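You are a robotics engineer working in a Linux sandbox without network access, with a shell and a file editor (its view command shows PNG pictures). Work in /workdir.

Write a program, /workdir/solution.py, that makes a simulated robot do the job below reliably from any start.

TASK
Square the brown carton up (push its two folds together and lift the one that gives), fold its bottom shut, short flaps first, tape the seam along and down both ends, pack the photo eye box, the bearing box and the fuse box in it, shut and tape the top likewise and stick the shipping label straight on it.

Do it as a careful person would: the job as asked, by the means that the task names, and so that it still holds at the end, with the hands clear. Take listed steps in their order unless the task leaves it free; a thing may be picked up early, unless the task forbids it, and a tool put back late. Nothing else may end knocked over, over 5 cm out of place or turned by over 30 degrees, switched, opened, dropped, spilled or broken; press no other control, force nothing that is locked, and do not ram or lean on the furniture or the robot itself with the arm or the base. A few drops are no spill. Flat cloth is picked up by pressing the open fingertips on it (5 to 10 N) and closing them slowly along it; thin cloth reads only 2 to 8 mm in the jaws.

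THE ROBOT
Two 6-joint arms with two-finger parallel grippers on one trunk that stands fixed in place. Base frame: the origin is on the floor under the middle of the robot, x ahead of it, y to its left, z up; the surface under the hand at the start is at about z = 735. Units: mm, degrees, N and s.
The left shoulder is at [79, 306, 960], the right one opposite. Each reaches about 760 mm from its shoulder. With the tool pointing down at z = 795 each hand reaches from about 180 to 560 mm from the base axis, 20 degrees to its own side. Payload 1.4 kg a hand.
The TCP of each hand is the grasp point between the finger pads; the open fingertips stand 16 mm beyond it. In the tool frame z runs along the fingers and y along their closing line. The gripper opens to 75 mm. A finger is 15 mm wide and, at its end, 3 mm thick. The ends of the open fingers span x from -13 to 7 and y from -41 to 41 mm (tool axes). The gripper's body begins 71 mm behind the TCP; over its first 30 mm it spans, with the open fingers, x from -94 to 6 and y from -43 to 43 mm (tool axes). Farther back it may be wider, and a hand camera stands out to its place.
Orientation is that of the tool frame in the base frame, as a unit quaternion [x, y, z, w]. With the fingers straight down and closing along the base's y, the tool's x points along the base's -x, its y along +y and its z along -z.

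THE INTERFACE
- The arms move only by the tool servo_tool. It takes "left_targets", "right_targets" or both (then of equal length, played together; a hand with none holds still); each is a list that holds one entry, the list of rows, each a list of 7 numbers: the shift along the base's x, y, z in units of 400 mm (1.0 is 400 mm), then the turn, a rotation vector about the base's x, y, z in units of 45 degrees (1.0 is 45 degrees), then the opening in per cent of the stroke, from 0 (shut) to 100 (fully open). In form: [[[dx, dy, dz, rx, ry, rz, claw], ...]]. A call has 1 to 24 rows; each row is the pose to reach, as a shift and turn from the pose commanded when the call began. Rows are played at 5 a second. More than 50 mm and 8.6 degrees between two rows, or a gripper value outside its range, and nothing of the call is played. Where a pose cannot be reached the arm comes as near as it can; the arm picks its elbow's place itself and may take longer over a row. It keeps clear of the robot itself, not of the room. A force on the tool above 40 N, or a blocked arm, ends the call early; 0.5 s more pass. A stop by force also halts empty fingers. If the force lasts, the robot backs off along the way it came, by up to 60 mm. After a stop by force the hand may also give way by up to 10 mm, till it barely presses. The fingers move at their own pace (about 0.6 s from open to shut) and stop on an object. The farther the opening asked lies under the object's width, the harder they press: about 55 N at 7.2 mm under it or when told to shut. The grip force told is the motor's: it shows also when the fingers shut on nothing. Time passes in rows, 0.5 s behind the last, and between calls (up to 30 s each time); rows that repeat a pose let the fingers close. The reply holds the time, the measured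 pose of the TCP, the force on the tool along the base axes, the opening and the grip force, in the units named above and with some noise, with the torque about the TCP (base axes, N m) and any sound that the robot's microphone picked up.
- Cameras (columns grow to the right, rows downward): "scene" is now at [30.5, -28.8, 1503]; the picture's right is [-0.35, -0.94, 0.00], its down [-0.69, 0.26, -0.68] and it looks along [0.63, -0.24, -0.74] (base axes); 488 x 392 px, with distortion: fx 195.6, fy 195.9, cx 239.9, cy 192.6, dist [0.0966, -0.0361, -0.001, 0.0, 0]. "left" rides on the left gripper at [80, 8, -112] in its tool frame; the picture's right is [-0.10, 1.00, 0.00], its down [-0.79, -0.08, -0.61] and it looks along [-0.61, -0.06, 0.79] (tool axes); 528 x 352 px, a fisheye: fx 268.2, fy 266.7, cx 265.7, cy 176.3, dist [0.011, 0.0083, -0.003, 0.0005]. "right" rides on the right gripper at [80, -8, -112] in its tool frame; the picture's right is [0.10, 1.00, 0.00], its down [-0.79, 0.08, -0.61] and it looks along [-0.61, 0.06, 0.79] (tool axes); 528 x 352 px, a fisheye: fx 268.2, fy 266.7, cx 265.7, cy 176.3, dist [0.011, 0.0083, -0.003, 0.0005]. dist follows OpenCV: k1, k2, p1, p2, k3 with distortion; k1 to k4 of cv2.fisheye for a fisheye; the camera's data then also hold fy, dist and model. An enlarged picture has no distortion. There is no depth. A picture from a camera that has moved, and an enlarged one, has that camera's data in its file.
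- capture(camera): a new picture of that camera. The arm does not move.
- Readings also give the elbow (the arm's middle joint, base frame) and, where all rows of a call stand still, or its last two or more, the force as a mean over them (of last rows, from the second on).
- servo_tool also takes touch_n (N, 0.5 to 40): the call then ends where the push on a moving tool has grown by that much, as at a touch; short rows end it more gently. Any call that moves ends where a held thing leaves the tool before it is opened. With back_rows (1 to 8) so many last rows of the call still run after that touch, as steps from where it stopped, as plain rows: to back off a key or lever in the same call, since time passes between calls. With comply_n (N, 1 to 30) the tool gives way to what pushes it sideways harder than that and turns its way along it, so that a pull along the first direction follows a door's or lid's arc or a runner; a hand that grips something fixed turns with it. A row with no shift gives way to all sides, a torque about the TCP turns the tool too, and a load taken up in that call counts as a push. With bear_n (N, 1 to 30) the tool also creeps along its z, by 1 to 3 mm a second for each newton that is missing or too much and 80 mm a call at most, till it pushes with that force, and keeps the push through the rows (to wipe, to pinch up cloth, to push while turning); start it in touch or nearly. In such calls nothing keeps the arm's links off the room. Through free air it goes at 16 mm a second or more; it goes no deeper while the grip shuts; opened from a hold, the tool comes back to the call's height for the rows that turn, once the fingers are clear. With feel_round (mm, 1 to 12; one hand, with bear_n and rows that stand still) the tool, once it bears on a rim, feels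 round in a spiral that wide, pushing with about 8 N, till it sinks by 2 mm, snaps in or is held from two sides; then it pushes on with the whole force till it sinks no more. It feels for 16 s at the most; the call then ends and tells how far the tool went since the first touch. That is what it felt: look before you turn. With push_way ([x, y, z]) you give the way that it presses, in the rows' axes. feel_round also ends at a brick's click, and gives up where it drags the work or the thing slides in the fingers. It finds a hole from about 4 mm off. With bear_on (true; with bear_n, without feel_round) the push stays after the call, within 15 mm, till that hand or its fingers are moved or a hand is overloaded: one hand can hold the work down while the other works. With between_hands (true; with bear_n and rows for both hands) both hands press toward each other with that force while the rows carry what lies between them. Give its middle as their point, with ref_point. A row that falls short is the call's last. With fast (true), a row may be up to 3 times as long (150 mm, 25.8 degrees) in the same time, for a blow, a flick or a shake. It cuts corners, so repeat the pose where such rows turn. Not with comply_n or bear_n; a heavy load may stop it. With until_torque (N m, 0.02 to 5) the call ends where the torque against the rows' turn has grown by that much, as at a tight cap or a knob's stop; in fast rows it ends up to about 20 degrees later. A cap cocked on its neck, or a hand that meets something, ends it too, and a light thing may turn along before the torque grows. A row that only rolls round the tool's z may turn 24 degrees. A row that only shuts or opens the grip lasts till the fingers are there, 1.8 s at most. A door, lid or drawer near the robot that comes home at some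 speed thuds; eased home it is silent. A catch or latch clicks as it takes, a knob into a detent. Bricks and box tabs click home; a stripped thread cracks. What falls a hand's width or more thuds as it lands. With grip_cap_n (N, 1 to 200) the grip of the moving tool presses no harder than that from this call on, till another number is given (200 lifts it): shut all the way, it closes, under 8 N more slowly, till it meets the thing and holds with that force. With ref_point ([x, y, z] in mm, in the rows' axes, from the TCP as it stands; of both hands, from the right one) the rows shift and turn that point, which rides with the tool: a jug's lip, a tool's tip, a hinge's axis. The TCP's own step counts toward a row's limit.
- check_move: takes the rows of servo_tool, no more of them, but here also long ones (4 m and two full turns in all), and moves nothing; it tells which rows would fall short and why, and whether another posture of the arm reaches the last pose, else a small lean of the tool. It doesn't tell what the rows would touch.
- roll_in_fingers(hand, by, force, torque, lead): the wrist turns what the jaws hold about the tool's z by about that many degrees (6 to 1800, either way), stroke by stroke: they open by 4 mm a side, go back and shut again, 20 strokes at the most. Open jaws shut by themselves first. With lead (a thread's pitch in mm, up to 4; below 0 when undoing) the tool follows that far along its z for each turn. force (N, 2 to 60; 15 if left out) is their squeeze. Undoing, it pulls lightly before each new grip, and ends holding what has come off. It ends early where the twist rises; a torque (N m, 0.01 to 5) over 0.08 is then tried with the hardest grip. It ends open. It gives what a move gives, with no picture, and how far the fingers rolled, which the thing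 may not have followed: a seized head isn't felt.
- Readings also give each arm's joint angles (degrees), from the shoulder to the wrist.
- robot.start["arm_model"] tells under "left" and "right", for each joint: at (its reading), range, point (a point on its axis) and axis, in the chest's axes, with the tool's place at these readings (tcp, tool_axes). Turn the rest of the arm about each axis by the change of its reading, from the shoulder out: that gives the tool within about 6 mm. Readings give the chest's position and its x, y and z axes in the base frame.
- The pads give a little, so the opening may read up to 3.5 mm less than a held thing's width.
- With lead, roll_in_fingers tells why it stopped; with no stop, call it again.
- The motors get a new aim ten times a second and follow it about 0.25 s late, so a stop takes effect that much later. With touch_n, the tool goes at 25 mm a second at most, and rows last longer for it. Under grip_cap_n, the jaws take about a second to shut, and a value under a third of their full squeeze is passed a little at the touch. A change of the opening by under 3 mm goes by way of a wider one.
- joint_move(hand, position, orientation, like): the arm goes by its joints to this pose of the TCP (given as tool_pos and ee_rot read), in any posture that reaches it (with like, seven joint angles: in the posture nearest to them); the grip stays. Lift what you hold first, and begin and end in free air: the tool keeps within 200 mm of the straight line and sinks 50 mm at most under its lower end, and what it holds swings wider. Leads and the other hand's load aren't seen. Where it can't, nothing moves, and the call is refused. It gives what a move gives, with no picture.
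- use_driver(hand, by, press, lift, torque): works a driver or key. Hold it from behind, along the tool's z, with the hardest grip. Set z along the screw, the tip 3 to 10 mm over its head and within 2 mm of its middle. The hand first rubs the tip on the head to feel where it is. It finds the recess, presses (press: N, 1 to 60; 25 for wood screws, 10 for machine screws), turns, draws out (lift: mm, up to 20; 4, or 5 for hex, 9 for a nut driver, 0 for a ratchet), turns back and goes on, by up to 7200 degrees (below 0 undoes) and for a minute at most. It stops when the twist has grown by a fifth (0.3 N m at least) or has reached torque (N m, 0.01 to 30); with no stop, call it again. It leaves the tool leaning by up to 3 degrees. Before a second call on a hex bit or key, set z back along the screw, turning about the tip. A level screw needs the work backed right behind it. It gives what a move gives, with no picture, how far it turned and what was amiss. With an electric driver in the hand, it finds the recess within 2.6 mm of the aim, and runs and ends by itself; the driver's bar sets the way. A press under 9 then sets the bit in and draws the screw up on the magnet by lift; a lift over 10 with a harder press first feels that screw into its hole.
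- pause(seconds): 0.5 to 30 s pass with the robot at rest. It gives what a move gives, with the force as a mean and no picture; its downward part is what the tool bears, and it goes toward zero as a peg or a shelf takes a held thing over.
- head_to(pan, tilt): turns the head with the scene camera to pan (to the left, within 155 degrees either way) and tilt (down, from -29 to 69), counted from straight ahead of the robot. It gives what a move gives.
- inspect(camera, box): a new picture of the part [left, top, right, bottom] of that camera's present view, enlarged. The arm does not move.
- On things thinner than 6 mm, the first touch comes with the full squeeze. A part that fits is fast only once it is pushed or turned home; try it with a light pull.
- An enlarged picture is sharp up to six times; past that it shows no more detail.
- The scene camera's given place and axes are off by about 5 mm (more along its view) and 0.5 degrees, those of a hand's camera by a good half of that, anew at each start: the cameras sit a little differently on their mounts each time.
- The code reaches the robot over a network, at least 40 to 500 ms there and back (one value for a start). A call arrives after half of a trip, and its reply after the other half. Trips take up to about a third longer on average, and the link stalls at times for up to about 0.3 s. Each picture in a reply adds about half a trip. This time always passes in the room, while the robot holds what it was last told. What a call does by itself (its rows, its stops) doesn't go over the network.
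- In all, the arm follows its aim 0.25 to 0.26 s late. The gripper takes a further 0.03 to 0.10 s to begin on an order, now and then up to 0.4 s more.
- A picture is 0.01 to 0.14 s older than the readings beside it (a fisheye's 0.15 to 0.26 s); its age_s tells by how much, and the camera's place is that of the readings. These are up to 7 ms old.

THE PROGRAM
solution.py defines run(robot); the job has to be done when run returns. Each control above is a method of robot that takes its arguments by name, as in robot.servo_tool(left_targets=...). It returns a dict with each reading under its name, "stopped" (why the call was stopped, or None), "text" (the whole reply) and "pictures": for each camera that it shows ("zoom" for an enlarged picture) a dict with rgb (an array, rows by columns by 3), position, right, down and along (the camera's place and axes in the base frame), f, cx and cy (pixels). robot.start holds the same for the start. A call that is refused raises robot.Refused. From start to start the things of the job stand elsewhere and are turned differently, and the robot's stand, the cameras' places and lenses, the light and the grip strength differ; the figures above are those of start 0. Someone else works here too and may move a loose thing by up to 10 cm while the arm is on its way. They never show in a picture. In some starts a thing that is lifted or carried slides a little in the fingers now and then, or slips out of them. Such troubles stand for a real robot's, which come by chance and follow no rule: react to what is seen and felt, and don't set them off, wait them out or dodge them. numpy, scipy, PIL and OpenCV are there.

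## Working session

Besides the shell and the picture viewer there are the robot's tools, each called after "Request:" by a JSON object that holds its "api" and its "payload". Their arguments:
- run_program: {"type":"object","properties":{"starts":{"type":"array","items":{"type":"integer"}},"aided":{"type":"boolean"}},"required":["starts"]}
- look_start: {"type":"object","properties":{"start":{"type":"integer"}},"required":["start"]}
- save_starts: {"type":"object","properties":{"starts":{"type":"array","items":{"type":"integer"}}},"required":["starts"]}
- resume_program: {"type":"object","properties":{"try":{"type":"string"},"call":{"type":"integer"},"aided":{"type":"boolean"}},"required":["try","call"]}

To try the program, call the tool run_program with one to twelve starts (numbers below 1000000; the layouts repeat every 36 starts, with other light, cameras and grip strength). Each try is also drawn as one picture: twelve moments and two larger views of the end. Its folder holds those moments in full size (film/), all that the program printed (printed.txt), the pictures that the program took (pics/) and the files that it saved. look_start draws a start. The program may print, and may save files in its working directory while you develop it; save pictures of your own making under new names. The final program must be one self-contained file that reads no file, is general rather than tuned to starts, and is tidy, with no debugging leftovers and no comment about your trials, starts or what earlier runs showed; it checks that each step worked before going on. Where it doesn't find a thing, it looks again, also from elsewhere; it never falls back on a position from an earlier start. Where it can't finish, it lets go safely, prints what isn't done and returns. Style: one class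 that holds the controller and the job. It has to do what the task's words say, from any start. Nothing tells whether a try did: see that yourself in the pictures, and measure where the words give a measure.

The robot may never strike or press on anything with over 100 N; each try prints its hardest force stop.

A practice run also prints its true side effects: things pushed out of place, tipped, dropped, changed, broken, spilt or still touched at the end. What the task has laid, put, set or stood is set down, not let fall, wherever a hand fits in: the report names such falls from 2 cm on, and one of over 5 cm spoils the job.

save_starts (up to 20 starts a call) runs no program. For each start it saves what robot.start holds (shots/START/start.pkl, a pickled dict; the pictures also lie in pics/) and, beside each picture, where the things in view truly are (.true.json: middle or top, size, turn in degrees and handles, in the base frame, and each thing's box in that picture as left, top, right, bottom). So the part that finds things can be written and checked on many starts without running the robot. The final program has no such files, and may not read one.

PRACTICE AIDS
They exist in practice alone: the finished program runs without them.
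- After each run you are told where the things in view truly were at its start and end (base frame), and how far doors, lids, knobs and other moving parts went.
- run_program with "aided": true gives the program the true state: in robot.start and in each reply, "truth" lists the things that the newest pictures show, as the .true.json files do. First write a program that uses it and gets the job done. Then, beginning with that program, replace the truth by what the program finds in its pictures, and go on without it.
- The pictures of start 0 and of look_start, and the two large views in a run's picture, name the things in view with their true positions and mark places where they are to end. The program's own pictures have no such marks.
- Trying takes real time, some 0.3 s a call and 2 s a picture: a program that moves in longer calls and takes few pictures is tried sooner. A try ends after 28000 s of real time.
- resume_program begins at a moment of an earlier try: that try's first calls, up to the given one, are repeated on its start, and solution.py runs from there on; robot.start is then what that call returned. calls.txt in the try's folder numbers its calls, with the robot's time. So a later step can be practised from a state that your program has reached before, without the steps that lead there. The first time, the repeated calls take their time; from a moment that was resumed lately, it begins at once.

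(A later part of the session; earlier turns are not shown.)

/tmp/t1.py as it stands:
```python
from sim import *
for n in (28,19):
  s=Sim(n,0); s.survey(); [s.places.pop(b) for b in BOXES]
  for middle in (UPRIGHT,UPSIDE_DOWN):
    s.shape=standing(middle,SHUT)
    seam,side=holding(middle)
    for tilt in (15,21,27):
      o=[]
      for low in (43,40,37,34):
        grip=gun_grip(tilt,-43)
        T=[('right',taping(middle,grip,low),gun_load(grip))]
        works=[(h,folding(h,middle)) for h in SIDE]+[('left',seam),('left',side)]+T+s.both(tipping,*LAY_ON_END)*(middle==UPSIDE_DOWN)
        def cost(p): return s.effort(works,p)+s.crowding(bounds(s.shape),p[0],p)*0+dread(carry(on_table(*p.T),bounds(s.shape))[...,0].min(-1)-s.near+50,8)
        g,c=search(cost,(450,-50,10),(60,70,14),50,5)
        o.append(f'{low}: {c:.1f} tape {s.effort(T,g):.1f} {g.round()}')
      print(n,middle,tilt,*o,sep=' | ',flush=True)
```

```bash
cd /workdir; cat src/f_look.py; cat src/h_pack.py; sed -n 60,100p sim.py
```

```text
    # ------------------------------------------------------------ looking

    def scene_view(self, picture):
        view = view_of(picture)
        return dict(view, pose=view['pose'] @ self.scene_error)

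    def camera(self, hand):
        """The pose of a hand's camera on that hand."""
        return self.mounts[hand] @ nudge(self.errors[hand][9:])

    def hand_view(self, hand):
        """A picture of a hand's camera; the arm must have been at rest."""
        picture = self.robot.capture(camera=hand)['pictures'][hand]
        return dict(view_of(picture), pose=self.tip(hand) @ self.camera(hand))

    def turn_head(self, pan):
        self.reading = self.robot.head_to(pan=pan, tilt=56.)
        self.scene = self.scene_view(self.robot.capture(camera='scene')['pictures']['scene'])

    def zoom(self, point, size):
        """An enlarged picture, size mm wide, round a point."""
        whole = np.array(self.scene['light'].shape[::-1])
        half = size / 2 * self.scene['f'] / length(point - origin(self.scene['pose'])) * whole / whole[0]
        middle = np.clip(project(self.scene, np.array(point, float)), half, whole - half)
        box = np.r_[middle - half, middle + half].astype(int).tolist()
        return self.scene_view(self.robot.inspect(camera='scene', box=box)['pictures']['zoom'])

    def overviews(self):
        """Views of the whole table, set after set: from the head, from the head turned, and from the hands."""
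        for pan in (-15., -35., 10.):
            self.turn_head(pan)
            yield [self.scene, self.zoom((480, 130, TABLE), 800), self.zoom((520, -400, TABLE), 900)]
        self.stand_back(LOOKING)
        self.reading = self.robot.pause(seconds=1.)
        views = [self.hand_view(hand) for hand in SIDE]
        self.stand_back(PARKED)
        yield views

    def close_up(self, name, place, view=None):
        """Refines a thing's place in this or an enlarged picture. Gives the picture, or None if it is not there."""
        shape = self.shape_of(name)
        middle = carry(on_table(*place), bounds(shape)).mean(0)
        view = view or self.zoom(middle, CLOSE_UP.get(name, 320))
        if name == 'leaflet':
            self.places[name] = np.array(place)
            return view
        if name == 'carton':
            opposite = (*(2 * middle[:2] - place[:2]), place[2] + 180)
            place = min((settle(view, shape, guess)[0] for guess in (place, opposite)), key=lambda guess: slot_light(view, guess))
        place, share = settle(view, shape, place)
        if name in BOXES and name in self.homes:
            fallen = on_its_side(self.boxes[name])
            other_place, other_share = settle(view, box_shape(fallen), place)
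            if other_share > max(share + .08, .45):
                self.boxes[name], place, share = fallen, other_place, other_share
        if share > .45:
            self.places[name] = np.array([*place[:2], wrap(place[2])])
            return view

    def find(self, names):
        """Searches the table for these things, and gives a close picture of each."""
        self.stand_back(PARKED)
        found = {}
        for views in self.overviews():
            if not self.places:
                self.near, self.left = table_edges(self.scene)
            for name in set(names) - set(found):
                xs = 560 if name == 'leaflet' else 150, 1000
                scans = [scan(view, MARKS[name], xs, (-850, self.left), YAWS.get(name, range(0, 180, 6))) for view in views]
                (score, place), view = max(zip(scans, views), key=lambda pair: pair[0][0])
                view = score > .4 and (self.close_up(name, place) or view.get('model') == 'fisheye' and self.close_up(name, place, view))
                if view:
                    found[name] = view
            if len(found) == len(names):
                return found
        raise RuntimeError('not found: ' + ', '.join(set(names) - set(found)))

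    def hidden(self, name):
        """Whether the carton hides a thing from the head."""
        ray = np.linspace((*self.places[name][:2], TABLE), origin(self.scene['pose']), 60)
        return name != 'carton' and gap(ray, self.blocks(['carton'])[0]).min() < 25

    def refind(self, name):
        """Looks at a thing where it was, and searches for it if it has gone."""
        if name not in self.places or not (self.close_up(name, self.places[name]) or self.hidden(name)):
            self.find([name])

    def survey(self):
        """Finds everything, and from the things' known sizes how the head camera sits on its mount."""
        views = self.find(list(MARKS))
        del views['leaflet']

        def model(values):
            return [(dict(view, pose=view['pose'] @ nudge(values[:6])), placed(on_table(*place), self.shape_of(name)))
                    for (name, view), place in zip(views.items(), values[6:].reshape(-1, 3))]
        start = np.concatenate([np.zeros(6), *(self.places[name] for name in views)])
        values = fit(model, start, [5, 7, 9, .5, .5, .5] + [30, 30, 10] * len(views), (8, 8, 4, 2, 2))[0]
        self.scene_error = self.scene_error @ nudge(values[:6])
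        self.places.update(zip(views, values[6:].reshape(-1, 3)))

    def view_points(self, hand, count=8):
        """Postures, as unlike as can be, in which a hand's camera sees much of what is on the table."""
        random, tries = np.random.default_rng(1), 3000
        carton = carry(on_table(*self.places['carton']), bounds(self.shape)).mean(0)
        others = np.mean([(*self.places[name][:2], TABLE) for name in (*BOXES, 'label')], 0)
        poses = (aim(random.uniform(-70, 70, tries) - 30 * SIDE[hand], random.uniform(-5, 45, tries))
                 @ turn(X, random.uniform(-35, 35, tries)) @ turn(Z, random.uniform(-50, 50, tries)))
        camera = (carton + (others - carton) * (.55 if hand == 'left' else .05) + random.normal(0, 20, (tries, 3))
                  - direct(poses, (-.35, 0, .94)) * random.uniform(280, 400, (tries, 1)))
        poses[:, :3, 3] = camera - direct(poses, origin(self.mounts[hand]))
        joints, frames, room = self.posture(hand, poses)
        middles, radii = self.arm_balls(frames, np.zeros(tries), np.vstack([FINGER_BALLS, HAND_BALLS]))
        margin = np.min([(gap(middles, corners) - radii).min(-1) for corners in self.blocks(self.places)], 0)
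        margin = np.minimum(margin, self.body_margin(frames, middles, radii))
        joints = joints[(room > 8) & (margin > 55) & (origin(poses)[:, 2] > TABLE + 120) & (poses[:, 2, 2] < -.55)][:150]
        chosen = joints[:1]
        while len(chosen) < count:
            chosen = np.vstack([chosen, joints[length((joints[:, None] - chosen) * (2, 1, 1, 1, 1, .7)).min(1).argmax()]])
        return chosen[np.argsort(chosen[:, 5])]

    def fit_arm(self, hand):
        """Fits the errors of an arm to where its camera was seen to be and where it touched the table."""
        joints, cameras, weights = map(np.array, zip(*self.sightings[hand]))
        usual = np.array([1, 1, 1, 5, 5, 3, 20, 20, 20, 2.5, 2.5, 4, .35, .35, .35])

        def misses(errors):
            poses = inverse(cameras) @ true_pose(hand, joints, errors) @ self.mounts[hand] @ nudge(errors[9:])
            heights = [(true_pose(hand, touch, errors)[2, 3] - TABLE - 1.2) / .3 for touch in self.touches[hand]]
            return np.concatenate([*(weight @ six_of(pose) for weight, pose in zip(weights, poses)), heights, errors / usual])
        self.errors[hand] = least_squares(misses, self.errors[hand], loss='soft_l1', f_scale=2).x

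    def calibrate(self):
        """The arms are not where they read: each camera is located from the things in several postures."""
        before = dict(self.places)
        shape = [piece for name in set(MARKS) - {'leaflet'} for piece in placed(on_table(*self.places[name]), self.shape_of(name))]
        for hand in SIDE:
            self.sightings[hand] = []
            for joints in self.view_points(hand):
                self.travel({hand: np.r_[joints, 0]})
                self.reading = self.robot.pause(seconds=.5)
                pose, share, information = locate(self.hand_view(hand), shape)
                if share > .4:
                    doubt = 4 * inverse(information + 1e-6 * np.eye(6)) + np.diag(np.repeat((.7, .15), 3) ** 2)
                    self.sightings[hand].append((self.bent_joints(hand), pose, np.linalg.cholesky(inverse(doubt)).T))
            self.stand_back(PARKED, [hand])
        for name in ('carton', 'tape gun', *BOXES):
            self.refind(name)
        if length(self.places['carton'] - before['carton']) > 4 or min(map(len, self.sightings.values())) < 5:
            raise RuntimeError('the hands could not be located')
        for hand in SIDE:
            self.fit_arm(hand)

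    def carton_looks(self):
        """Pictures of the carton, each with places to look for it: where it was, then all round, then from the side."""
        place = self.places['carton']
        middle = carry(on_table(*place), bounds(self.shape)).mean(0)
        self.stand_back()
        yield self.zoom(middle, 620), place[None]
        self.stand_back(PARKED)
        for pan in (-15., -30.):
            self.turn_head(pan)
            yield self.zoom(middle, 900), place + block(range(-120, 121, 40), range(-120, 121, 40), (-40, -20, 0, 20, 40))

    @staticmethod
    def match(view, shape, guesses, angle):
        """The place and angle near these with which shape(values) suits a picture best, and the share of its outline met."""
        values = max(([*guess, angle] for guess in guesses), key=lambda values: agreement(view, shape(values)))
        values = climb(lambda values: agreement(view, shape(values)), values, (10, 10, 6, 8))[0]
        return fit(lambda values: [(view, shape(values))], values, [10] * 4, (16, 8, 4, 2, 2))[:2]

    def measure(self, *shapes):
        """Measures the carton, which may be askew, and tells which of these shapes it has; without any, it has kept its own."""
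        shapes = shapes or [self.shape]
        for view, guesses in self.carton_looks():
            matches = [self.match(view, lambda values: placed(on_table(*values[:3]) @ shear(values[3]), shape), guesses, 0)
                       for shape in shapes]
            scores = np.array([agreement(view, placed(on_table(*values[:3]) @ shear(values[3]), shape))
                               for (values, _), shape in zip(matches, shapes)])
            best = int(np.argmax(scores / abs(scores).max() + [.15 * share for _, share in matches]))
            if matches[best][1] > .35:
                self.places['carton'], self.shape, self.sight = matches[best][0][:3], shapes[best], view
                return best
        raise RuntimeError('the carton is not as it should be')

    def measure_corner(self):
        """Measures the lying carton and the angle between its walls."""
        def shape(values):
            return placed(on_table(*values[:3]), lying_shape(values[3]))
        for view, guesses in self.carton_looks():
            values, share = max((self.match(view, shape, guesses, corner) for corner in (8, 45, 90)), key=lambda pair: pair[1])
            if share > .35:
                self.places['carton'], self.corner = values[:3], max(values[3], FLAT)
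                self.shape = lying_shape(self.corner)
                return
        raise RuntimeError('the carton is not as it should be')

    def confirm(self, hand, name):
        """Checks with the camera of the hand that has come for a thing that it still lies there. Gives the shift to make."""
        self.reading = self.robot.pause(seconds=.5)
        view, shape, known = self.hand_view(hand), self.shape_of(name), self.places[name]
        seen, share, _ = fit(lambda values: [(view, placed(on_table(*values), shape))], known, (4, 4, 3), (8, 4, 2, 2))
        if share < .25 or length(seen - known) > 14 + 3 * self.doubt:
            del self.places[name]
            raise RuntimeError(f'the {name} is no longer where it was')
        return on_table(*(seen + known) / 2) @ inverse(on_table(*known))

    def gun_seat(self):
        """The hand's present pose on the gun, and whether that could be seen; if not, the gun has slid far.

        The stripes of roll and hub that show between the fingers are matched with those at the time of taking it.
        """
        def stripes(view, grips):
            rise = cv2.Sobel(np.log(view['light']), cv2.CV_32F, 0, 1) / 4
            values = sample(rise / (abs(rise) + .06), project(lens, carry(inverse(grips), points)))
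            values = values - values.mean(-1, keepdims=True)
            return values / length(values)[..., None]
        self.reading = self.robot.pause(seconds=.5)
        lens, first = dict(self.seated, pose=self.camera('right')), self.returns['right'][2]
        across, down = (project(lens, carry(inverse(first), GUN_FACE)) - project(lens, np.array([-27., 0, -23]))).T
        points = GUN_FACE[(abs(across - 2) < 15) & (down < 50)]
        grips = slid(first, *block(range(-4, 14), range(-4, 13), [0]).T[:2])
        scores = stripes(self.hand_view('right'), grips) @ stripes(self.seated, first)
        seen = scores.max() > .5
        grip = grips[scores.argmax()] if seen else slid(first, 16, 8)
        self.loads['right'] = gun_load(grip)
        return grip, seen

    def on_top(self):
        return on_table(*self.places['carton']) @ shift(z=self.middle + HALF_HEIGHTS[0] + BOARD)

    def tape_cover(self):
        """The share of the seam that looks more deeply coloured than the card beside it, in the last picture of the carton."""
        points = carry(self.on_top(), block(range(-100, 101, 5), (-52, -7, 7, 52), [0]))
        depth = sample(self.sight['chroma'].real, project(self.sight, points)).reshape(-1, 4)
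        return np.mean(depth[:, 1:3].min(1) - depth[:, ::3].min(1) > .2)

    def label_on_top(self):
        """The label's place on the carton in the last picture of that, or None."""
        def shape(values):
            return placed(self.on_top() @ shift(*values[:2], -FEEDER_HEIGHT) @ turn(Z, values[2]), LABEL)
        guesses = block(range(-40, 41, 10), range(-45, 46, 10), (-15, 0, 15))
        pale = np.clip(1 - self.sight['chroma'].real / .35, 0, 1)
        scores = [cv2.mean(pale, paint(self.sight, shape(values)))[0] for values in guesses]
        view = dict(self.sight, tints={'white': pale})
        place = fit(lambda values: [(view, shape(values))], guesses[np.argmax(scores)], (10, 10, 10), (12, 8, 4, 2, 2))[0]
        return place if max(scores) > .6 else None

    def seen_inside(self, name):
        """Looks into the carton for a box, with the hand that gets over it best."""
        above = [(cost, [way(shift(z=230) @ aim(*style))]) for cost, style in styles(dict.fromkeys(range(0, 360, 30), 0), {0: 0, 20: 1})]
        hand = min(SIDE, key=lambda hand: self.effort([(hand, above)], self.places['carton']))
        self.approach({hand: self.plan(hand, above)})
        self.reading = self.robot.pause(seconds=.5)
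        view = self.hand_view(hand)
        self.stand_back()
        points = carry(on_table(*self.places['carton']), block(range(-105, 106, 5), range(-70, 71, 5), [35]))
        return (sample(tint(view, BOXES[name].colour), project(view, points)) > .5).sum() * 25 > 300

    def packing_options(self, name):
        """For each hand and grip that fit in the carton: both, the packing and the picking."""
        box, options = self.boxes[name], []
        for lean in (0, 6, -6, 12, -12, 18, -18, 24):
            grips = [box_grip(box, lean, x) for x in (0, 8, -8, 16, -16) if abs(x) < box.long / 4]
            fits = [(min(cost for cost, _ in action), k, action) for k, action in enumerate(packing(box, grip) for grip in grips) if action]
            if fits:
                _, k, action = min(fits)
                options += [(hand, grips[k], action, picking(box, grips[k])) for hand in SIDE]
        return options

    def pick_costs(self, name, works):
        """A function of the carton's places that gives the cost of each of these works that pick a thing up."""
        place, hull, costs, middles = self.places.pop(name), bounds(self.shape), [], []
        for hand, action in works:
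            rates = self.rate(hand, action, place)
            for k in np.argsort(rates)[:3]:
                whole = moved(on_table(*place), chain(action[k][1]))
                balls, radii = self.arm_balls(self.posture(hand, whole.poses)[1], whole.widths, np.vstack([FINGER_BALLS, HAND_BALLS]))
                costs.append(rates[k])
                middles.append(balls)
        self.places[name] = place

        def cost(places):
            gaps = gap(carry(inverse(on_table(*places.T))[:, None, None], np.array(middles)), hull) - radii
            return (costs + dread(gaps.min((-1, -2)), 7)).reshape(len(places), len(works), -1).min(-1)
        return cost

    def packing_costs(self, name, options):
        """A function of the carton's places: the costs of the options, and last that of laying the box elsewhere first."""
        box = self.boxes[name]
        straight = self.pick_costs(name, [(hand, pick) for hand, _, _, pick in options])
        anyhow = self.pick_costs(name, [(hand, picking(box, grip)) for hand, grip in box_grips(box)])

        def cost(places):
            packs = np.column_stack([self.effort([(hand, action)], places, boxes=0) for hand, _, action, _ in options])
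            return np.column_stack([packs + straight(places), packs.min(1) + 9 + np.minimum(anyhow(places).min(1), 25)])
        return cost

    def place_for_packing(self, first):
        """Moves the carton to where the boxes that are left, and most of all the first, are easily packed."""
        costs = {name: self.packing_costs(name, self.packing_options(name)) for name in BOXES if name in self.places}
        self.bring([], self.facing(-40)[2],
                   lambda places, _: sum(cost(places).min(1) * (1 if name == first else .6) for name, cost in costs.items()))

    def pack(self, name):
        """Packs a box; one that no hand can take straight to the carton is first laid within reach."""
        for attempt in range(6):
            self.measure()
            if name in self.homes and self.seen_inside(name):
                return
            for other in {name} | set(BOXES) & set(self.places):
                self.refind(other)
            options = self.packing_options(name)
            costs = self.packing_costs(name, options)(self.places['carton'][None])[0]
            if costs.min() > 7 and attempt % 3 == 0:
                self.place_for_packing(name)
            elif costs.argmin() == len(options):
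                hand, _, _, pick = min(options, key=lambda option: self.effort([option[::2]], self.places['carton']))
                self.shift_box(name, lambda spots: self.effort([(hand, pick)], spots))
            else:
                break
        else:
            raise RuntimeError(f'the {name} is out of reach')
        hand, grip, action, pick = options[self.choose(costs[:-1])]
        with self.reaching_for(name) as place:
            pick = self.plan(hand, pick, place)
        self.grasp(hand, name, pick, grip)
        self.set_down(hand, name, self.plan(hand, action, load=self.loads[hand]))

    def label_options(self):
        """The grips that peel best, each for both halves of the top: their own cost, the hand, the grip and the label's frame."""
        grips = [(cost, hand, label_grip(*style)) for hand in SIDE
                 for cost, style in styles({0: 0, 20: .5, -20: .5, 38: 1.5, -38: 1.5, 52: 4, -52: 4}, {90: 0, -90: 0})]
        peels = self.pick_costs('label', [(hand, peeling(grip)) for _, hand, grip in grips])(NOWHERE)[0]
        return [(*grips[k], shift(0, side, UPRIGHT + HALF_HEIGHTS[0] + BOARD))
                for k in np.argsort(peels + [cost for cost, _, _ in grips])[:10] for side in (30, -30)]

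    def lay_label(self):
        """One hand peels the label off and lays it on; the other holds its far end till the fingers are out."""
        def holder(hand, stick):
            return [corners for joints in self.posture(hand, chain(stick[2:]).poses[[0, -1]])[0] for corners in self.arm_blocks(hand, joints)]

        def option_costs(places):
            return peels(places).T + [cost + self.effort([(hand, sticking(frame, grip))], places) for cost, hand, grip, frame in options]

        def wishes(places, _):
            pins = {hand: self.effort([(OTHER[hand], pinning(options[0][3] @ shift(y=-30))[::4])], places) for hand in SIDE}
            return (option_costs(places) + [pins[hand] for _, hand, _, _ in options]).min(0)
        self.measure()
        if self.label_on_top() is not None:
            return
        self.refind('label')
        options = self.label_options()
        peels = self.pick_costs('label', [(hand, peeling(grip)) for _, hand, grip, _ in options])
        self.facing(0)
        self.bring([], 0, wishes, by_flap=False)
        place = self.places['carton']
        costs = option_costs(place[None])[:, 0]
        for k in np.nonzero(costs < 60)[0]:
            _, hand, grip, frame = options[k]
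            blocks = holder(hand, self.plan(hand, sticking(frame, grip)))
            costs[k] += min(self.rate(OTHER[hand], pinning(frame), place, blocks=blocks).min(), 60 - costs[k])
        _, hand, grip, frame = options[self.choose(costs)]
        with self.reaching_for('label') as place:
            peel = {hand: self.plan(hand, peeling(grip), place)}
        stick = {hand: self.plan(hand, sticking(frame, grip))}
        pin = {OTHER[hand]: self.plan(OTHER[hand], pinning(frame), blocks=holder(hand, stick[hand]))}
        self.approach(peel)
        self.phase(peel, 1, 10, 2)
        if length(self.miss(hand, peel[hand][1])) > 12:
            raise RuntimeError('the hand does not get to the label')
        self.phase(peel, 2, hold=5)
        self.phase(peel, 3, 7)
        self.approach(stick)
        self.phase(stick, 1, 6, 2)
        self.approach(pin)
        self.phase(stick, 2, 6, 2)
        self.phase(stick, 3, hold=3)
        self.phase(stick, 4, 8)
        self.phase(pin, 1)
        self.measure()
        if self.label_on_top() is None:
            raise RuntimeError('the label is not on the carton')

    def press_label(self):
        self.measure()
        place = self.label_on_top()
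        if place is None:
            raise RuntimeError('the label is not on the carton')
        action = dabbing(shift(*place[:2], UPRIGHT + HALF_HEIGHTS[0] + BOARD) @ turn(Z, place[2]))
        hand = min(SIDE, key=lambda hand: self.effort([(hand, action)], self.places['carton']))
        self.approach({hand: self.plan(hand, action)}, 14)
        self.measure()
        place = self.label_on_top()
        if place is None or abs(place[2]) > 10:
            raise RuntimeError('the label does not lie straight')

    def steps(self):
        shut = [('fold the short flaps', self.fold_short_flaps), ('fold the long flaps and tape the seam', self.tape_shut)]
        return [('find the things', self.survey), ('locate the hands', self.calibrate), ('make room', self.clear_table),
                ('square the carton up', self.square_up), ('stand it bottom up', self.stand_up), *((f'{name} of the bottom', step) for name, step in shut),
                ('lay it on end', self.lay_on_end), ('set it upright', self.set_upright),
                *((f'pack the {name}', lambda name=name: self.pack(name)) for name in BOXES),
                *((f'{name} of the top', step) for name, step in shut),
                ('put the tape gun back', self.return_gun), ('lay the label on', self.lay_label), ('press the label on', self.press_label)]

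    def run(self):
        steps = self.steps()
        try:
            while steps:
                self.retry(steps[0][1], tries=4)
                del steps[0]
        except (RuntimeError, self.robot.Refused) as trouble:
            print(f'Stopped: {trouble}. Not done:', '; '.join(name for name, _ in steps))


def run(robot):
    Packer(robot).run()
        if sys._getframe(1).f_code.co_name=='lay_label' and 'peel' not in sys._getframe(1).f_locals: return super().plan(hand,action,start,goal,load,blocks)
        if sys._getframe(1).f_code.co_name!='shift_box' and c.min()>s.worst: s.worst=c.min(); s.where=s.stepname
        s.say('%s%.0f'%(hand[0],c.min())+('!' if c.min()>20 else ''))
        return super().plan(hand,action,start,goal,load,blocks)
    def retry(s,work,*a,**k): return work(*a)
    def go(s,upto=99):
        for name,step in s.steps()[:upto]:
            t=time.time(); s.log=[]; s.stepname=name
            try: step()
            except RuntimeError as e:
                print(s.n,'FAIL',name,e,*s.log); return
            if (s.verbose==1 or s.verbose==-1 and 'long' in name) or any('!' in x or 'PUSH' in x for x in s.log) or sum('BOX' in x for x in s.log)>2: print(f'{s.n:2d} {name[:22]:22s} {time.time()-t:4.1f}s',*s.log,flush=True)
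        print(s.n,'done worst %.0f'%s.worst,s.where[:22],'rows',s.rows,flush=True)
if __name__=='__main__':
    for n in eval(sys.argv[1]): Sim(n,int(sys.argv[2])).go(int(sys.argv[3]) if len(sys.argv)>3 else 99)
```

```bash
cd /workdir; cat src/e_arms.py; cat t1.py
```

```text
# ---------------------------------------------------------------- the job

PARKED = {'left': np.array([75., -10, 100, 75, 0, 0]), 'right': np.array([-85., -10, 100, 75, 0, 0])}
READY = {'left': np.array([35., 0, 100, 60, 0, 0]), 'right': np.array([-42., 0, 100, 60, 0, 0])}
LOOKING = {'left': np.array([-5., 0, 100, 60, 0, 0]), 'right': np.array([-18., 0, 100, 60, 0, 0])}
OTHER = {'left': 'right', 'right': 'left'}
GENTLE, FIRM = 25., 200.                             # caps on the grip force
WALL_HOLD, FLAP_HOLD = 17., 7.                       # how long card is held bent to take its set
YAWS = {'carton': range(0, 360, 6), 'tape gun': range(0, 360, 6), 'label': range(-60, 61, 6), 'leaflet': range(-40, 41, 4)}
OVERHANG = 50.                                       # by how much the carton may stand out over the table's near edge
HANDY = np.array([380., 150])                        # where a box is easily reached and out of the way
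NOWHERE = np.array([[-5000., 0, 0]])                 # a place where the carton would hinder nothing
CLOSE_UP = {'carton': 580, 'tape gun': 460, 'leaflet': 600}


class Packer:
    """Steers the arms, keeps track of the things on the table and does the job."""

    def __init__(self, robot):
        self.robot, self.reading, self.heard = robot, robot.start, ''
        self.command = {hand: np.r_[self.read_joints(hand), 75] for hand in SIDE}    # joints and opening
        self.errors = {hand: np.zeros(15) for hand in SIDE}     # of the joints, the arm's place and its camera
        self.mounts = {hand: inverse(self.read_pose(hand)) @ view_of(robot.start['pictures'][hand])['pose'] for hand in SIDE}
        self.sightings, self.touches = ({hand: [] for hand in SIDE} for _ in range(2))
        self.loads, self.returns, self.homes, self.cap = dict.fromkeys(SIDE, EMPTY), {}, {}, FIRM
        self.adrift = set()                         # hands whose aim is not known
        self.boxes, self.gun_home, self.seated = dict(BOXES), None, None
        self.scene, self.sight, self.scene_error, self.near, self.left = None, None, np.eye(4), 150., 600.
        self.places, self.shape, self.corner, self.middle = {}, lying_shape(FLAT), FLAT, UPSIDE_DOWN
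        self.random, self.doubt = np.random.default_rng(0), 0.

    # ------------------------------------------------------------ moving

    def read_pose(self, hand):
        pose = shift(*self.reading[hand + '_tool_pos'])
        pose[:3, :3] = Rotation.from_quat(self.reading[hand + '_ee_rot']).as_matrix()
        return pose @ shift(z=TIP)

    def read_joints(self, hand):
        return solve_arm(hand, self.read_pose(hand))[0]

    def bent_joints(self, hand):
        """The readings with what the present push bends beyond them."""
        joints = self.read_joints(hand)
        return joints - (self.command[hand][:6] - joints) * STIFFNESS * FLEX

    def tip(self, hand):
        return true_pose(hand, self.bent_joints(hand), self.errors[hand])

    def opening(self, hand):
        return self.reading[hand + '_gripper_width']

    def posture(self, hand, poses):
        """The true joints for these poses, the frames of the arm, and the margin of its reach."""
        stand = shift(*self.errors[hand][6:9])
        joints, room = solve_arm(hand, inverse(stand) @ poses)
        return joints, [stand @ frame for frame in arm_frames(hand, joints)], room

    def orders(self, hand, joints, frames, forces, load):
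        """The joints to command so that the soft arm stands at these, bears its load and exerts these forces.

        Also gives the lag that this would take; beyond MOST_LAG the forces are cut down.
        """
        axes, sweeps = levers(frames)
        moments = np.cross(direct(frames[6], load.point), forces) + np.cross(direct(frames[6], load.centre), load.weight * Z)
        torques = (sweeps * (forces + load.weight * Z)[..., None, :] + axes * moments[..., None, :]).sum(-1) / 1000
        give = torques * (1 / STIFFNESS + FLEX)
        lag = length((np.radians(give)[..., None] * sweeps).sum(-2))
        return joints - self.errors[hand][:6] - sag(frames) + give * (MOST_LAG / np.maximum(lag, MOST_LAG))[..., None], lag

    def route_of(self, hand, whole):
        """The commands for a way."""
        joints = self.orders(hand, *self.posture(hand, whole.poses)[:2], whole.forces, self.loads[hand])[0]
        return np.column_stack([np.clip(joints, JOINT_LOW + .5, JOINT_HIGH - .5), whole.widths])

    def harmless(self, stop):
        """Whether a stop came of empty fingers leaving the card, or of the friction in an arm that is where it should be."""
        if 'left the tool' in stop:
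            return not any(load.weight for load in self.loads.values())
        lags = [length(origin(arm_frames(hand, self.command[hand][:6])[6] - self.read_pose(hand)))
                for hand in SIDE if f'{hand} hand' in stop]
        return max(lags, default=np.inf) < 15

    def drive(self, routes, step=36, hold=0, patience=2):
        """Takes the arms through lists of commands together, by rows of up to step mm."""
        def tools(hand, commands):
            return arm_frames(hand, commands[:, :6])[-1] @ shift(z=-TIP)
        count, cuts, rows = max(map(len, routes.values())) + hold, 1, {}
        routes = {hand: np.vstack([self.command[hand], route, *[route[-1]] * (count - len(route))]) for hand, route in routes.items()}
        for hand, route in routes.items():
            poses = tools(hand, route)
            steps = np.array([six_of(pose) for pose in inverse(poses[:-1]) @ poses[1:]])
            cuts = np.maximum(cuts, np.ceil(np.max([length(steps[:, :3]) / step, length(steps[:, 3:]) / 7,
                                                    abs(np.diff(route[:, :6], axis=0)).max(1) / 7], 0)).astype(int))
        for hand, route in routes.items():
            rows[hand] = np.vstack([np.linspace([*a[:6], b[6]], b, n + 1)[1:] for a, b, n in zip(route, route[1:], cuts)])
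        for first in range(0, cuts.sum(), 24):
            targets = {}
            for hand in rows:
                start, *poses = tools(hand, np.vstack([self.command[hand], rows[hand][first:first + 24]]))
                targets[hand + '_targets'] = [[
                    [*((origin(pose) - origin(start)) / 400).tolist(), *(six_of(pose @ inverse(start))[3:] / 45).tolist(), float(row[6]) / .75]
                    for pose, row in zip(poses, rows[hand][first:])]]
            self.reading = self.robot.servo_tool(**targets, grip_cap_n=self.cap)
            self.heard += str(self.reading.get('heard', ''))
            stop, text = self.reading['stopped'] or '', self.reading['text']
            shorts = re.findall(r'(left|right) hand out of reach\D*(\d+).*?short by ([\d.]+)', text)
            done = first + min(map(int, [24, *re.findall(r'row (\d+)', stop), *(row for _, row, _ in shorts)]))
            self.command.update({hand: rows[hand][:done][-1] for hand in rows})
            if stop or shorts:
                patience -= bool(stop) and 'left the tool' not in stop
                fatal = stop and (patience < 0 or not self.harmless(stop))
                rest = {hand: np.vstack([self.command[hand], *rows.get(hand, [])[done:]]) for hand in (SIDE if stop else rows)}
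                for hand in SIDE if stop else [hand for hand, _, _ in shorts]:
                    self.command[hand] = np.r_[self.read_joints(hand), self.command[hand][6]]
                    self.adrift.add(hand)
                self.anchor(SIDE)
                if fatal:
                    raise RuntimeError(stop)
                if any(float(far) > (28 if 'other arm' in text else 12) for _, _, far in shorts):
                    raise RuntimeError('a pose was out of reach')
                if stop or done < cuts.sum():
                    self.drive({hand: route[0 if stop else 1:] for hand, route in rest.items()}, step, 0, patience)
                return

    def anchor(self, hands):
        """After a stop or a shortfall the robot has changed its aim; this gives it a known one where the arms stand."""
        for hand in sorted(self.adrift & set(hands)):
            joints = self.read_joints(hand)
            tool = arm_frames(hand, joints)[6] @ shift(z=-TIP)
            with suppress(self.robot.Refused):
                self.reading = self.robot.joint_move(hand=hand, position=origin(tool).tolist(),
                                                     orientation=Rotation.from_matrix(tool[:3, :3]).as_quat().tolist())
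                self.command[hand] = np.r_[joints, self.command[hand][6]]
                self.adrift.remove(hand)

    def follow(self, ways, step=14, hold=1):
        self.drive({hand: self.route_of(hand, whole) for hand, whole in ways.items()}, step, hold)

    def phase(self, plans, k, step=14, hold=1):
        """Follows one phase of the hands' plans."""
        self.follow({hand: phases[k] for hand, phases in plans.items()}, step, hold)

    def miss(self, hand, whole):
        """How far the hand, or the point that its load presses with, is from the end of a way."""
        point = self.loads[hand].point[None]
        return (carry(self.tip(hand), point) - carry(whole.poses[-1], point))[0]

    def trim(self, hand, whole, axes, within):
        """The joints stick: repeats a way till it ends where it should along these axes. Gives the shift that this took."""
        offset = 0 * Z
        for gain in (.9, .8, .7, .6, .5, .4):
            self.follow({hand: moved(shift(*offset), whole)}, 6)
            miss = self.miss(hand, whole) * axes
            if length(miss) < within:
                break
            offset = np.clip(offset - gain * miss, -8 * within, 8 * within)
        return shift(*offset)

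    def arm_blocks(self, hand, joints):
        """Blocks round an arm whose joints truly stand so."""
        frames = arm_frames(hand, joints)
        parts = [carry(frames[6], corners) for corners in HAND_BLOCKS]
        parts += [carry(frames[1], UPPER_ARM_BLOCK), carry(frames[2], block((0, FOREARM + 35), (-40, 40), (0, ELBOW_RISE + 40)))]
        return [corners + self.errors[hand][6:9] for corners in parts]

    def table(self):
        return block((self.near, 1200), (-1200, 900), (TABLE - 60, TABLE))

    def shape_of(self, name):
        return box_shape(self.boxes[name]) if name in BOXES else SHAPES.get(name, self.shape)

    def blocks(self, names):
        return [carry(on_table(*self.places[name]), corners) for name in names if name in self.places
                for corners in HULLS.get(name) or [bounds(self.shape_of(name))]]

    @staticmethod
    def arm_balls(frames, widths, balls):
        """The middles and radii of balls round the hand, and of five more round the arm."""
        arm = np.stack([origin(frame) for frame in (frames[4], frames[3], frames[2] @ shift(130, 0, ELBOW_RISE), frames[2],
                                                    frames[1] @ shift(z=170))], -2)
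        return np.concatenate([hand_balls(frames[6], widths, balls), arm], -2), np.r_[balls[:, 3], 40, 42, 40, 55, 50]

    @staticmethod
    def body_margin(frames, middles, radii):
        """How far the balls of a hand and its wrist stay from its own upper arm and from the trunk."""
        middles, radii = middles[..., :-3, :], radii[:-3]
        gaps = [gap(carry(inverse(frames[1]), middles), UPPER_ARM_BLOCK), *(gap(middles, corners) for corners in TRUNK)]
        return (np.min(gaps, 0) - radii).min(-1)

    def travel(self, goals):
        """Takes hands to these commands round all that is in the way."""
        routes = {}
        self.anchor(goals)
        for hand, goal in goals.items():
            start, other = self.command[hand], OTHER[hand]
            balls = np.vstack([FINGER_BALLS, HAND_BALLS, self.loads[hand].balls])
            others = [self.command[other], *routes.get(other, [])[::-4]]
            blocks = [self.table(), *self.blocks(self.places), *(b for q in others for b in self.arm_blocks(other, q[:6] + self.errors[other][:6]))]

            def joints(bends, count):
                t = np.linspace(0, 1, count + 1)[:, None]
                bends = bends[..., None, :]
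                bowed = start[:6] + t * (goal - start)[:6] + sin(180 * t) * bends[..., :6] + sin(360 * t) * bends[..., 6:]
                return np.clip(bowed, JOINT_LOW + .5, JOINT_HIGH - .5)

            def cost(bends):
                path = joints(bends, 18)
                frames = [shift(*self.errors[hand][6:9]) @ frame for frame in arm_frames(hand, path + self.errors[hand][:6])]
                middles, radii = self.arm_balls(frames, np.full(path.shape[:-1], max(start[6], goal[6])), balls)
                margin = np.min([self.body_margin(frames, middles, radii),
                                 *((gap(middles, corners) - radii).min(-1) for corners in blocks)], 0)
                singular = dread(path[..., 2] - 26, 7) + dread(84 - abs(path[..., 4]), 5)
                return (dread(margin, 12) + singular).mean(-1) * 4 + length(np.diff(path, axis=-2)).sum(-1) / 25
            bends = search(cost, np.zeros(12), np.repeat((22, 8), 6), 40, 5)[0]
            count = 1 + int(abs(np.diff(joints(bends, 18), axis=0)).max(1).sum() / 5)
            routes[hand] = np.column_stack([joints(bends, count)[1:], np.full(count, goal[6])])
        self.drive(routes)

    def approach(self, plans, step=22):
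        """Brings hands to the beginning of their plans, and through the first phase."""
        self.travel({hand: self.route_of(hand, part(phases[0], [0]))[0] for hand, phases in plans.items()})
        self.phase(plans, 0, step)

    def stand_back(self, postures=READY, hands=SIDE):
        goals = {hand: np.r_[postures[hand], self.command[hand][6]] for hand in hands}
        goals = {hand: goal for hand, goal in goals.items() if abs(goal - self.command[hand]).max() > 3}
        if goals:
            self.travel(goals)

    # ------------------------------------------------------------ planning

    def hindrance(self, middles, radii, boxes):
        """The cost of balls coming near the things beside the carton; boxes is the most that a box can cost."""
        total = 0
        for name in set(self.places) - {'carton'}:
            margin = np.min([(gap(middles, corners) - radii).min((-1, -2)) for corners in self.blocks([name])], 0)
            total = total + np.minimum(dread(margin - 1.5 * self.doubt, 7), boxes if name in BOXES else np.inf)
        return total

    @contextmanager
    def reaching_for(self, name):
        """While the way to a thing is planned, it is not in the way itself, but the carton is. Gives its place."""
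        place, self.places['still carton'] = self.places.pop(name), self.places['carton']
        try:
            yield place
        finally:
            self.places[name] = place
            del self.places['still carton']

    def rate(self, hand, action, starts, goals=None, load=EMPTY, boxes=np.inf, blocks=()):
        """The cost of each option of an action, for each of these places or of these moves of its frame."""
        ways = Way(*map(np.stack, zip(*(chain(phases) for _, phases in action))))
        if np.ndim(goals) + np.ndim(starts) > 2:
            ways = part(ways, (slice(None), [*range(0, len(ways.widths[0]) - 1, 2), -1]))
        stands = between(starts, starts if goals is None else goals, ways.shares[0])[..., None, :, :, :]
        poses = stands @ ways.poses
        room = solve_arm(hand, shift(*-self.errors[hand][6:9]) @ poses)[1].min(-1)
        costs = np.array([cost for cost, _ in action]) + dread(room, 2.5)
        hopeful = costs < np.minimum(costs.min(-1, keepdims=True) + 25, 60)
        joints, frames, room = self.posture(hand, poses[hopeful])
        orders, lag = self.orders(hand, joints, frames, direct(stands, ways.forces)[hopeful], load)
        room = np.minimum(orders - JOINT_LOW, JOINT_HIGH - orders).min((-1, -2))
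        widths = np.broadcast_to(ways.widths, poses.shape[:-2])[hopeful]
        middles, radii = self.arm_balls(frames, widths, np.vstack([FINGER_BALLS, load.balls, HAND_BALLS]))
        own = slice(len(FINGER_BALLS) + len(load.balls), None)
        extra = dread(room, 2) / 2 + np.maximum(lag.max(-1) - MOST_LAG, 0) / 6 + self.hindrance(middles, radii, boxes)
        extra += dread((gap(middles[..., own, :], self.table()) - radii[own]).min((-1, -2)), 3)
        extra += dread(self.body_margin(frames, middles, radii).min(-1), 8)
        if len(blocks):
            extra += dread(np.min([(gap(middles, corners) - radii).min((-1, -2)) for corners in blocks], 0), 14)
        costs[hopeful] += extra
        costs[~hopeful] += 60
        return costs

    def effort(self, works, starts, goals=None, boxes=np.inf):
        """The cost of works, each a hand, an action and perhaps a load, when they are done in the best way."""
        return sum(self.rate(hand, action, starts, goals, *load, boxes=boxes).min(-1) for hand, action, *load in works)

    def choose(self, costs):
        """The index of the least cost; after a failure, others that are nearly as low get their chance."""
        return np.argmin(costs + self.doubt * self.random.random(len(costs)))

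    def plan(self, hand, action, start=None, goal=None, load=EMPTY, blocks=()):
        """The phases of an action's best option, in the base frame; at the carton if no place is given."""
        start = self.places['carton'] if start is None else start
        costs = self.rate(hand, action, start, goal, load, blocks=blocks)
        if costs.min() > 75:
            raise RuntimeError(f'the {hand} hand has no way there')
        return [moved(between(start, start if goal is None else goal, whole.shares), whole)
                for whole in action[self.choose(costs)][1]]

    def crowding(self, hull, start, goals, boxes=np.inf):
        """The cost of the carton's going to these places: for the way, what is near it and the table's edges."""
        balls, radius = floor_balls(hull)
        corners = carry(on_table(*goals.T), hull)
        edge = np.minimum(corners[..., 0].min(-1) - max(self.near - OVERHANG, TRUNK_FRONT), self.left - corners[..., 1].max(-1))
        moves = labour(goals - start)
        near = self.hindrance(carry(between(start, goals, (.25, .5, .75, 1)), balls), radius, boxes)
        return near + dread(edge, 8) + moves + 3 * (moves > 0)

import re,sys
for s in sys.argv[2].split(','):
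    out=None
    for l in open(f'runs/{sys.argv[1]}_start{s}/log.txt'):
        if 'gun_slide' in l or 'gun_seat' in l:
            if out and 'e' in out: print(out)
            out=f'{s}/{l.split()[0]}'.ljust(7); heard=''
        elif out is not None:
            if 'heard' in l: heard+=''.join(w[0] for w in re.findall('rip|snap',l))
            elif 'roll: roller' in l:
                e=re.findall(r' e\[([^\]]*)\]',l)[0].replace('.','').split(); e=[str(int(v)) for v in e]
                out+=' e'+','.join(e)+':'+heard; heard=''
            elif 'let_go' in l: out+=' !'+l.split('Error: ')[-1].strip()[:24]; print(out); out=None
            elif 'tape_cover' in l: out+=' cover'+l.split(':')[-1][:5]; print(out); out=None
```

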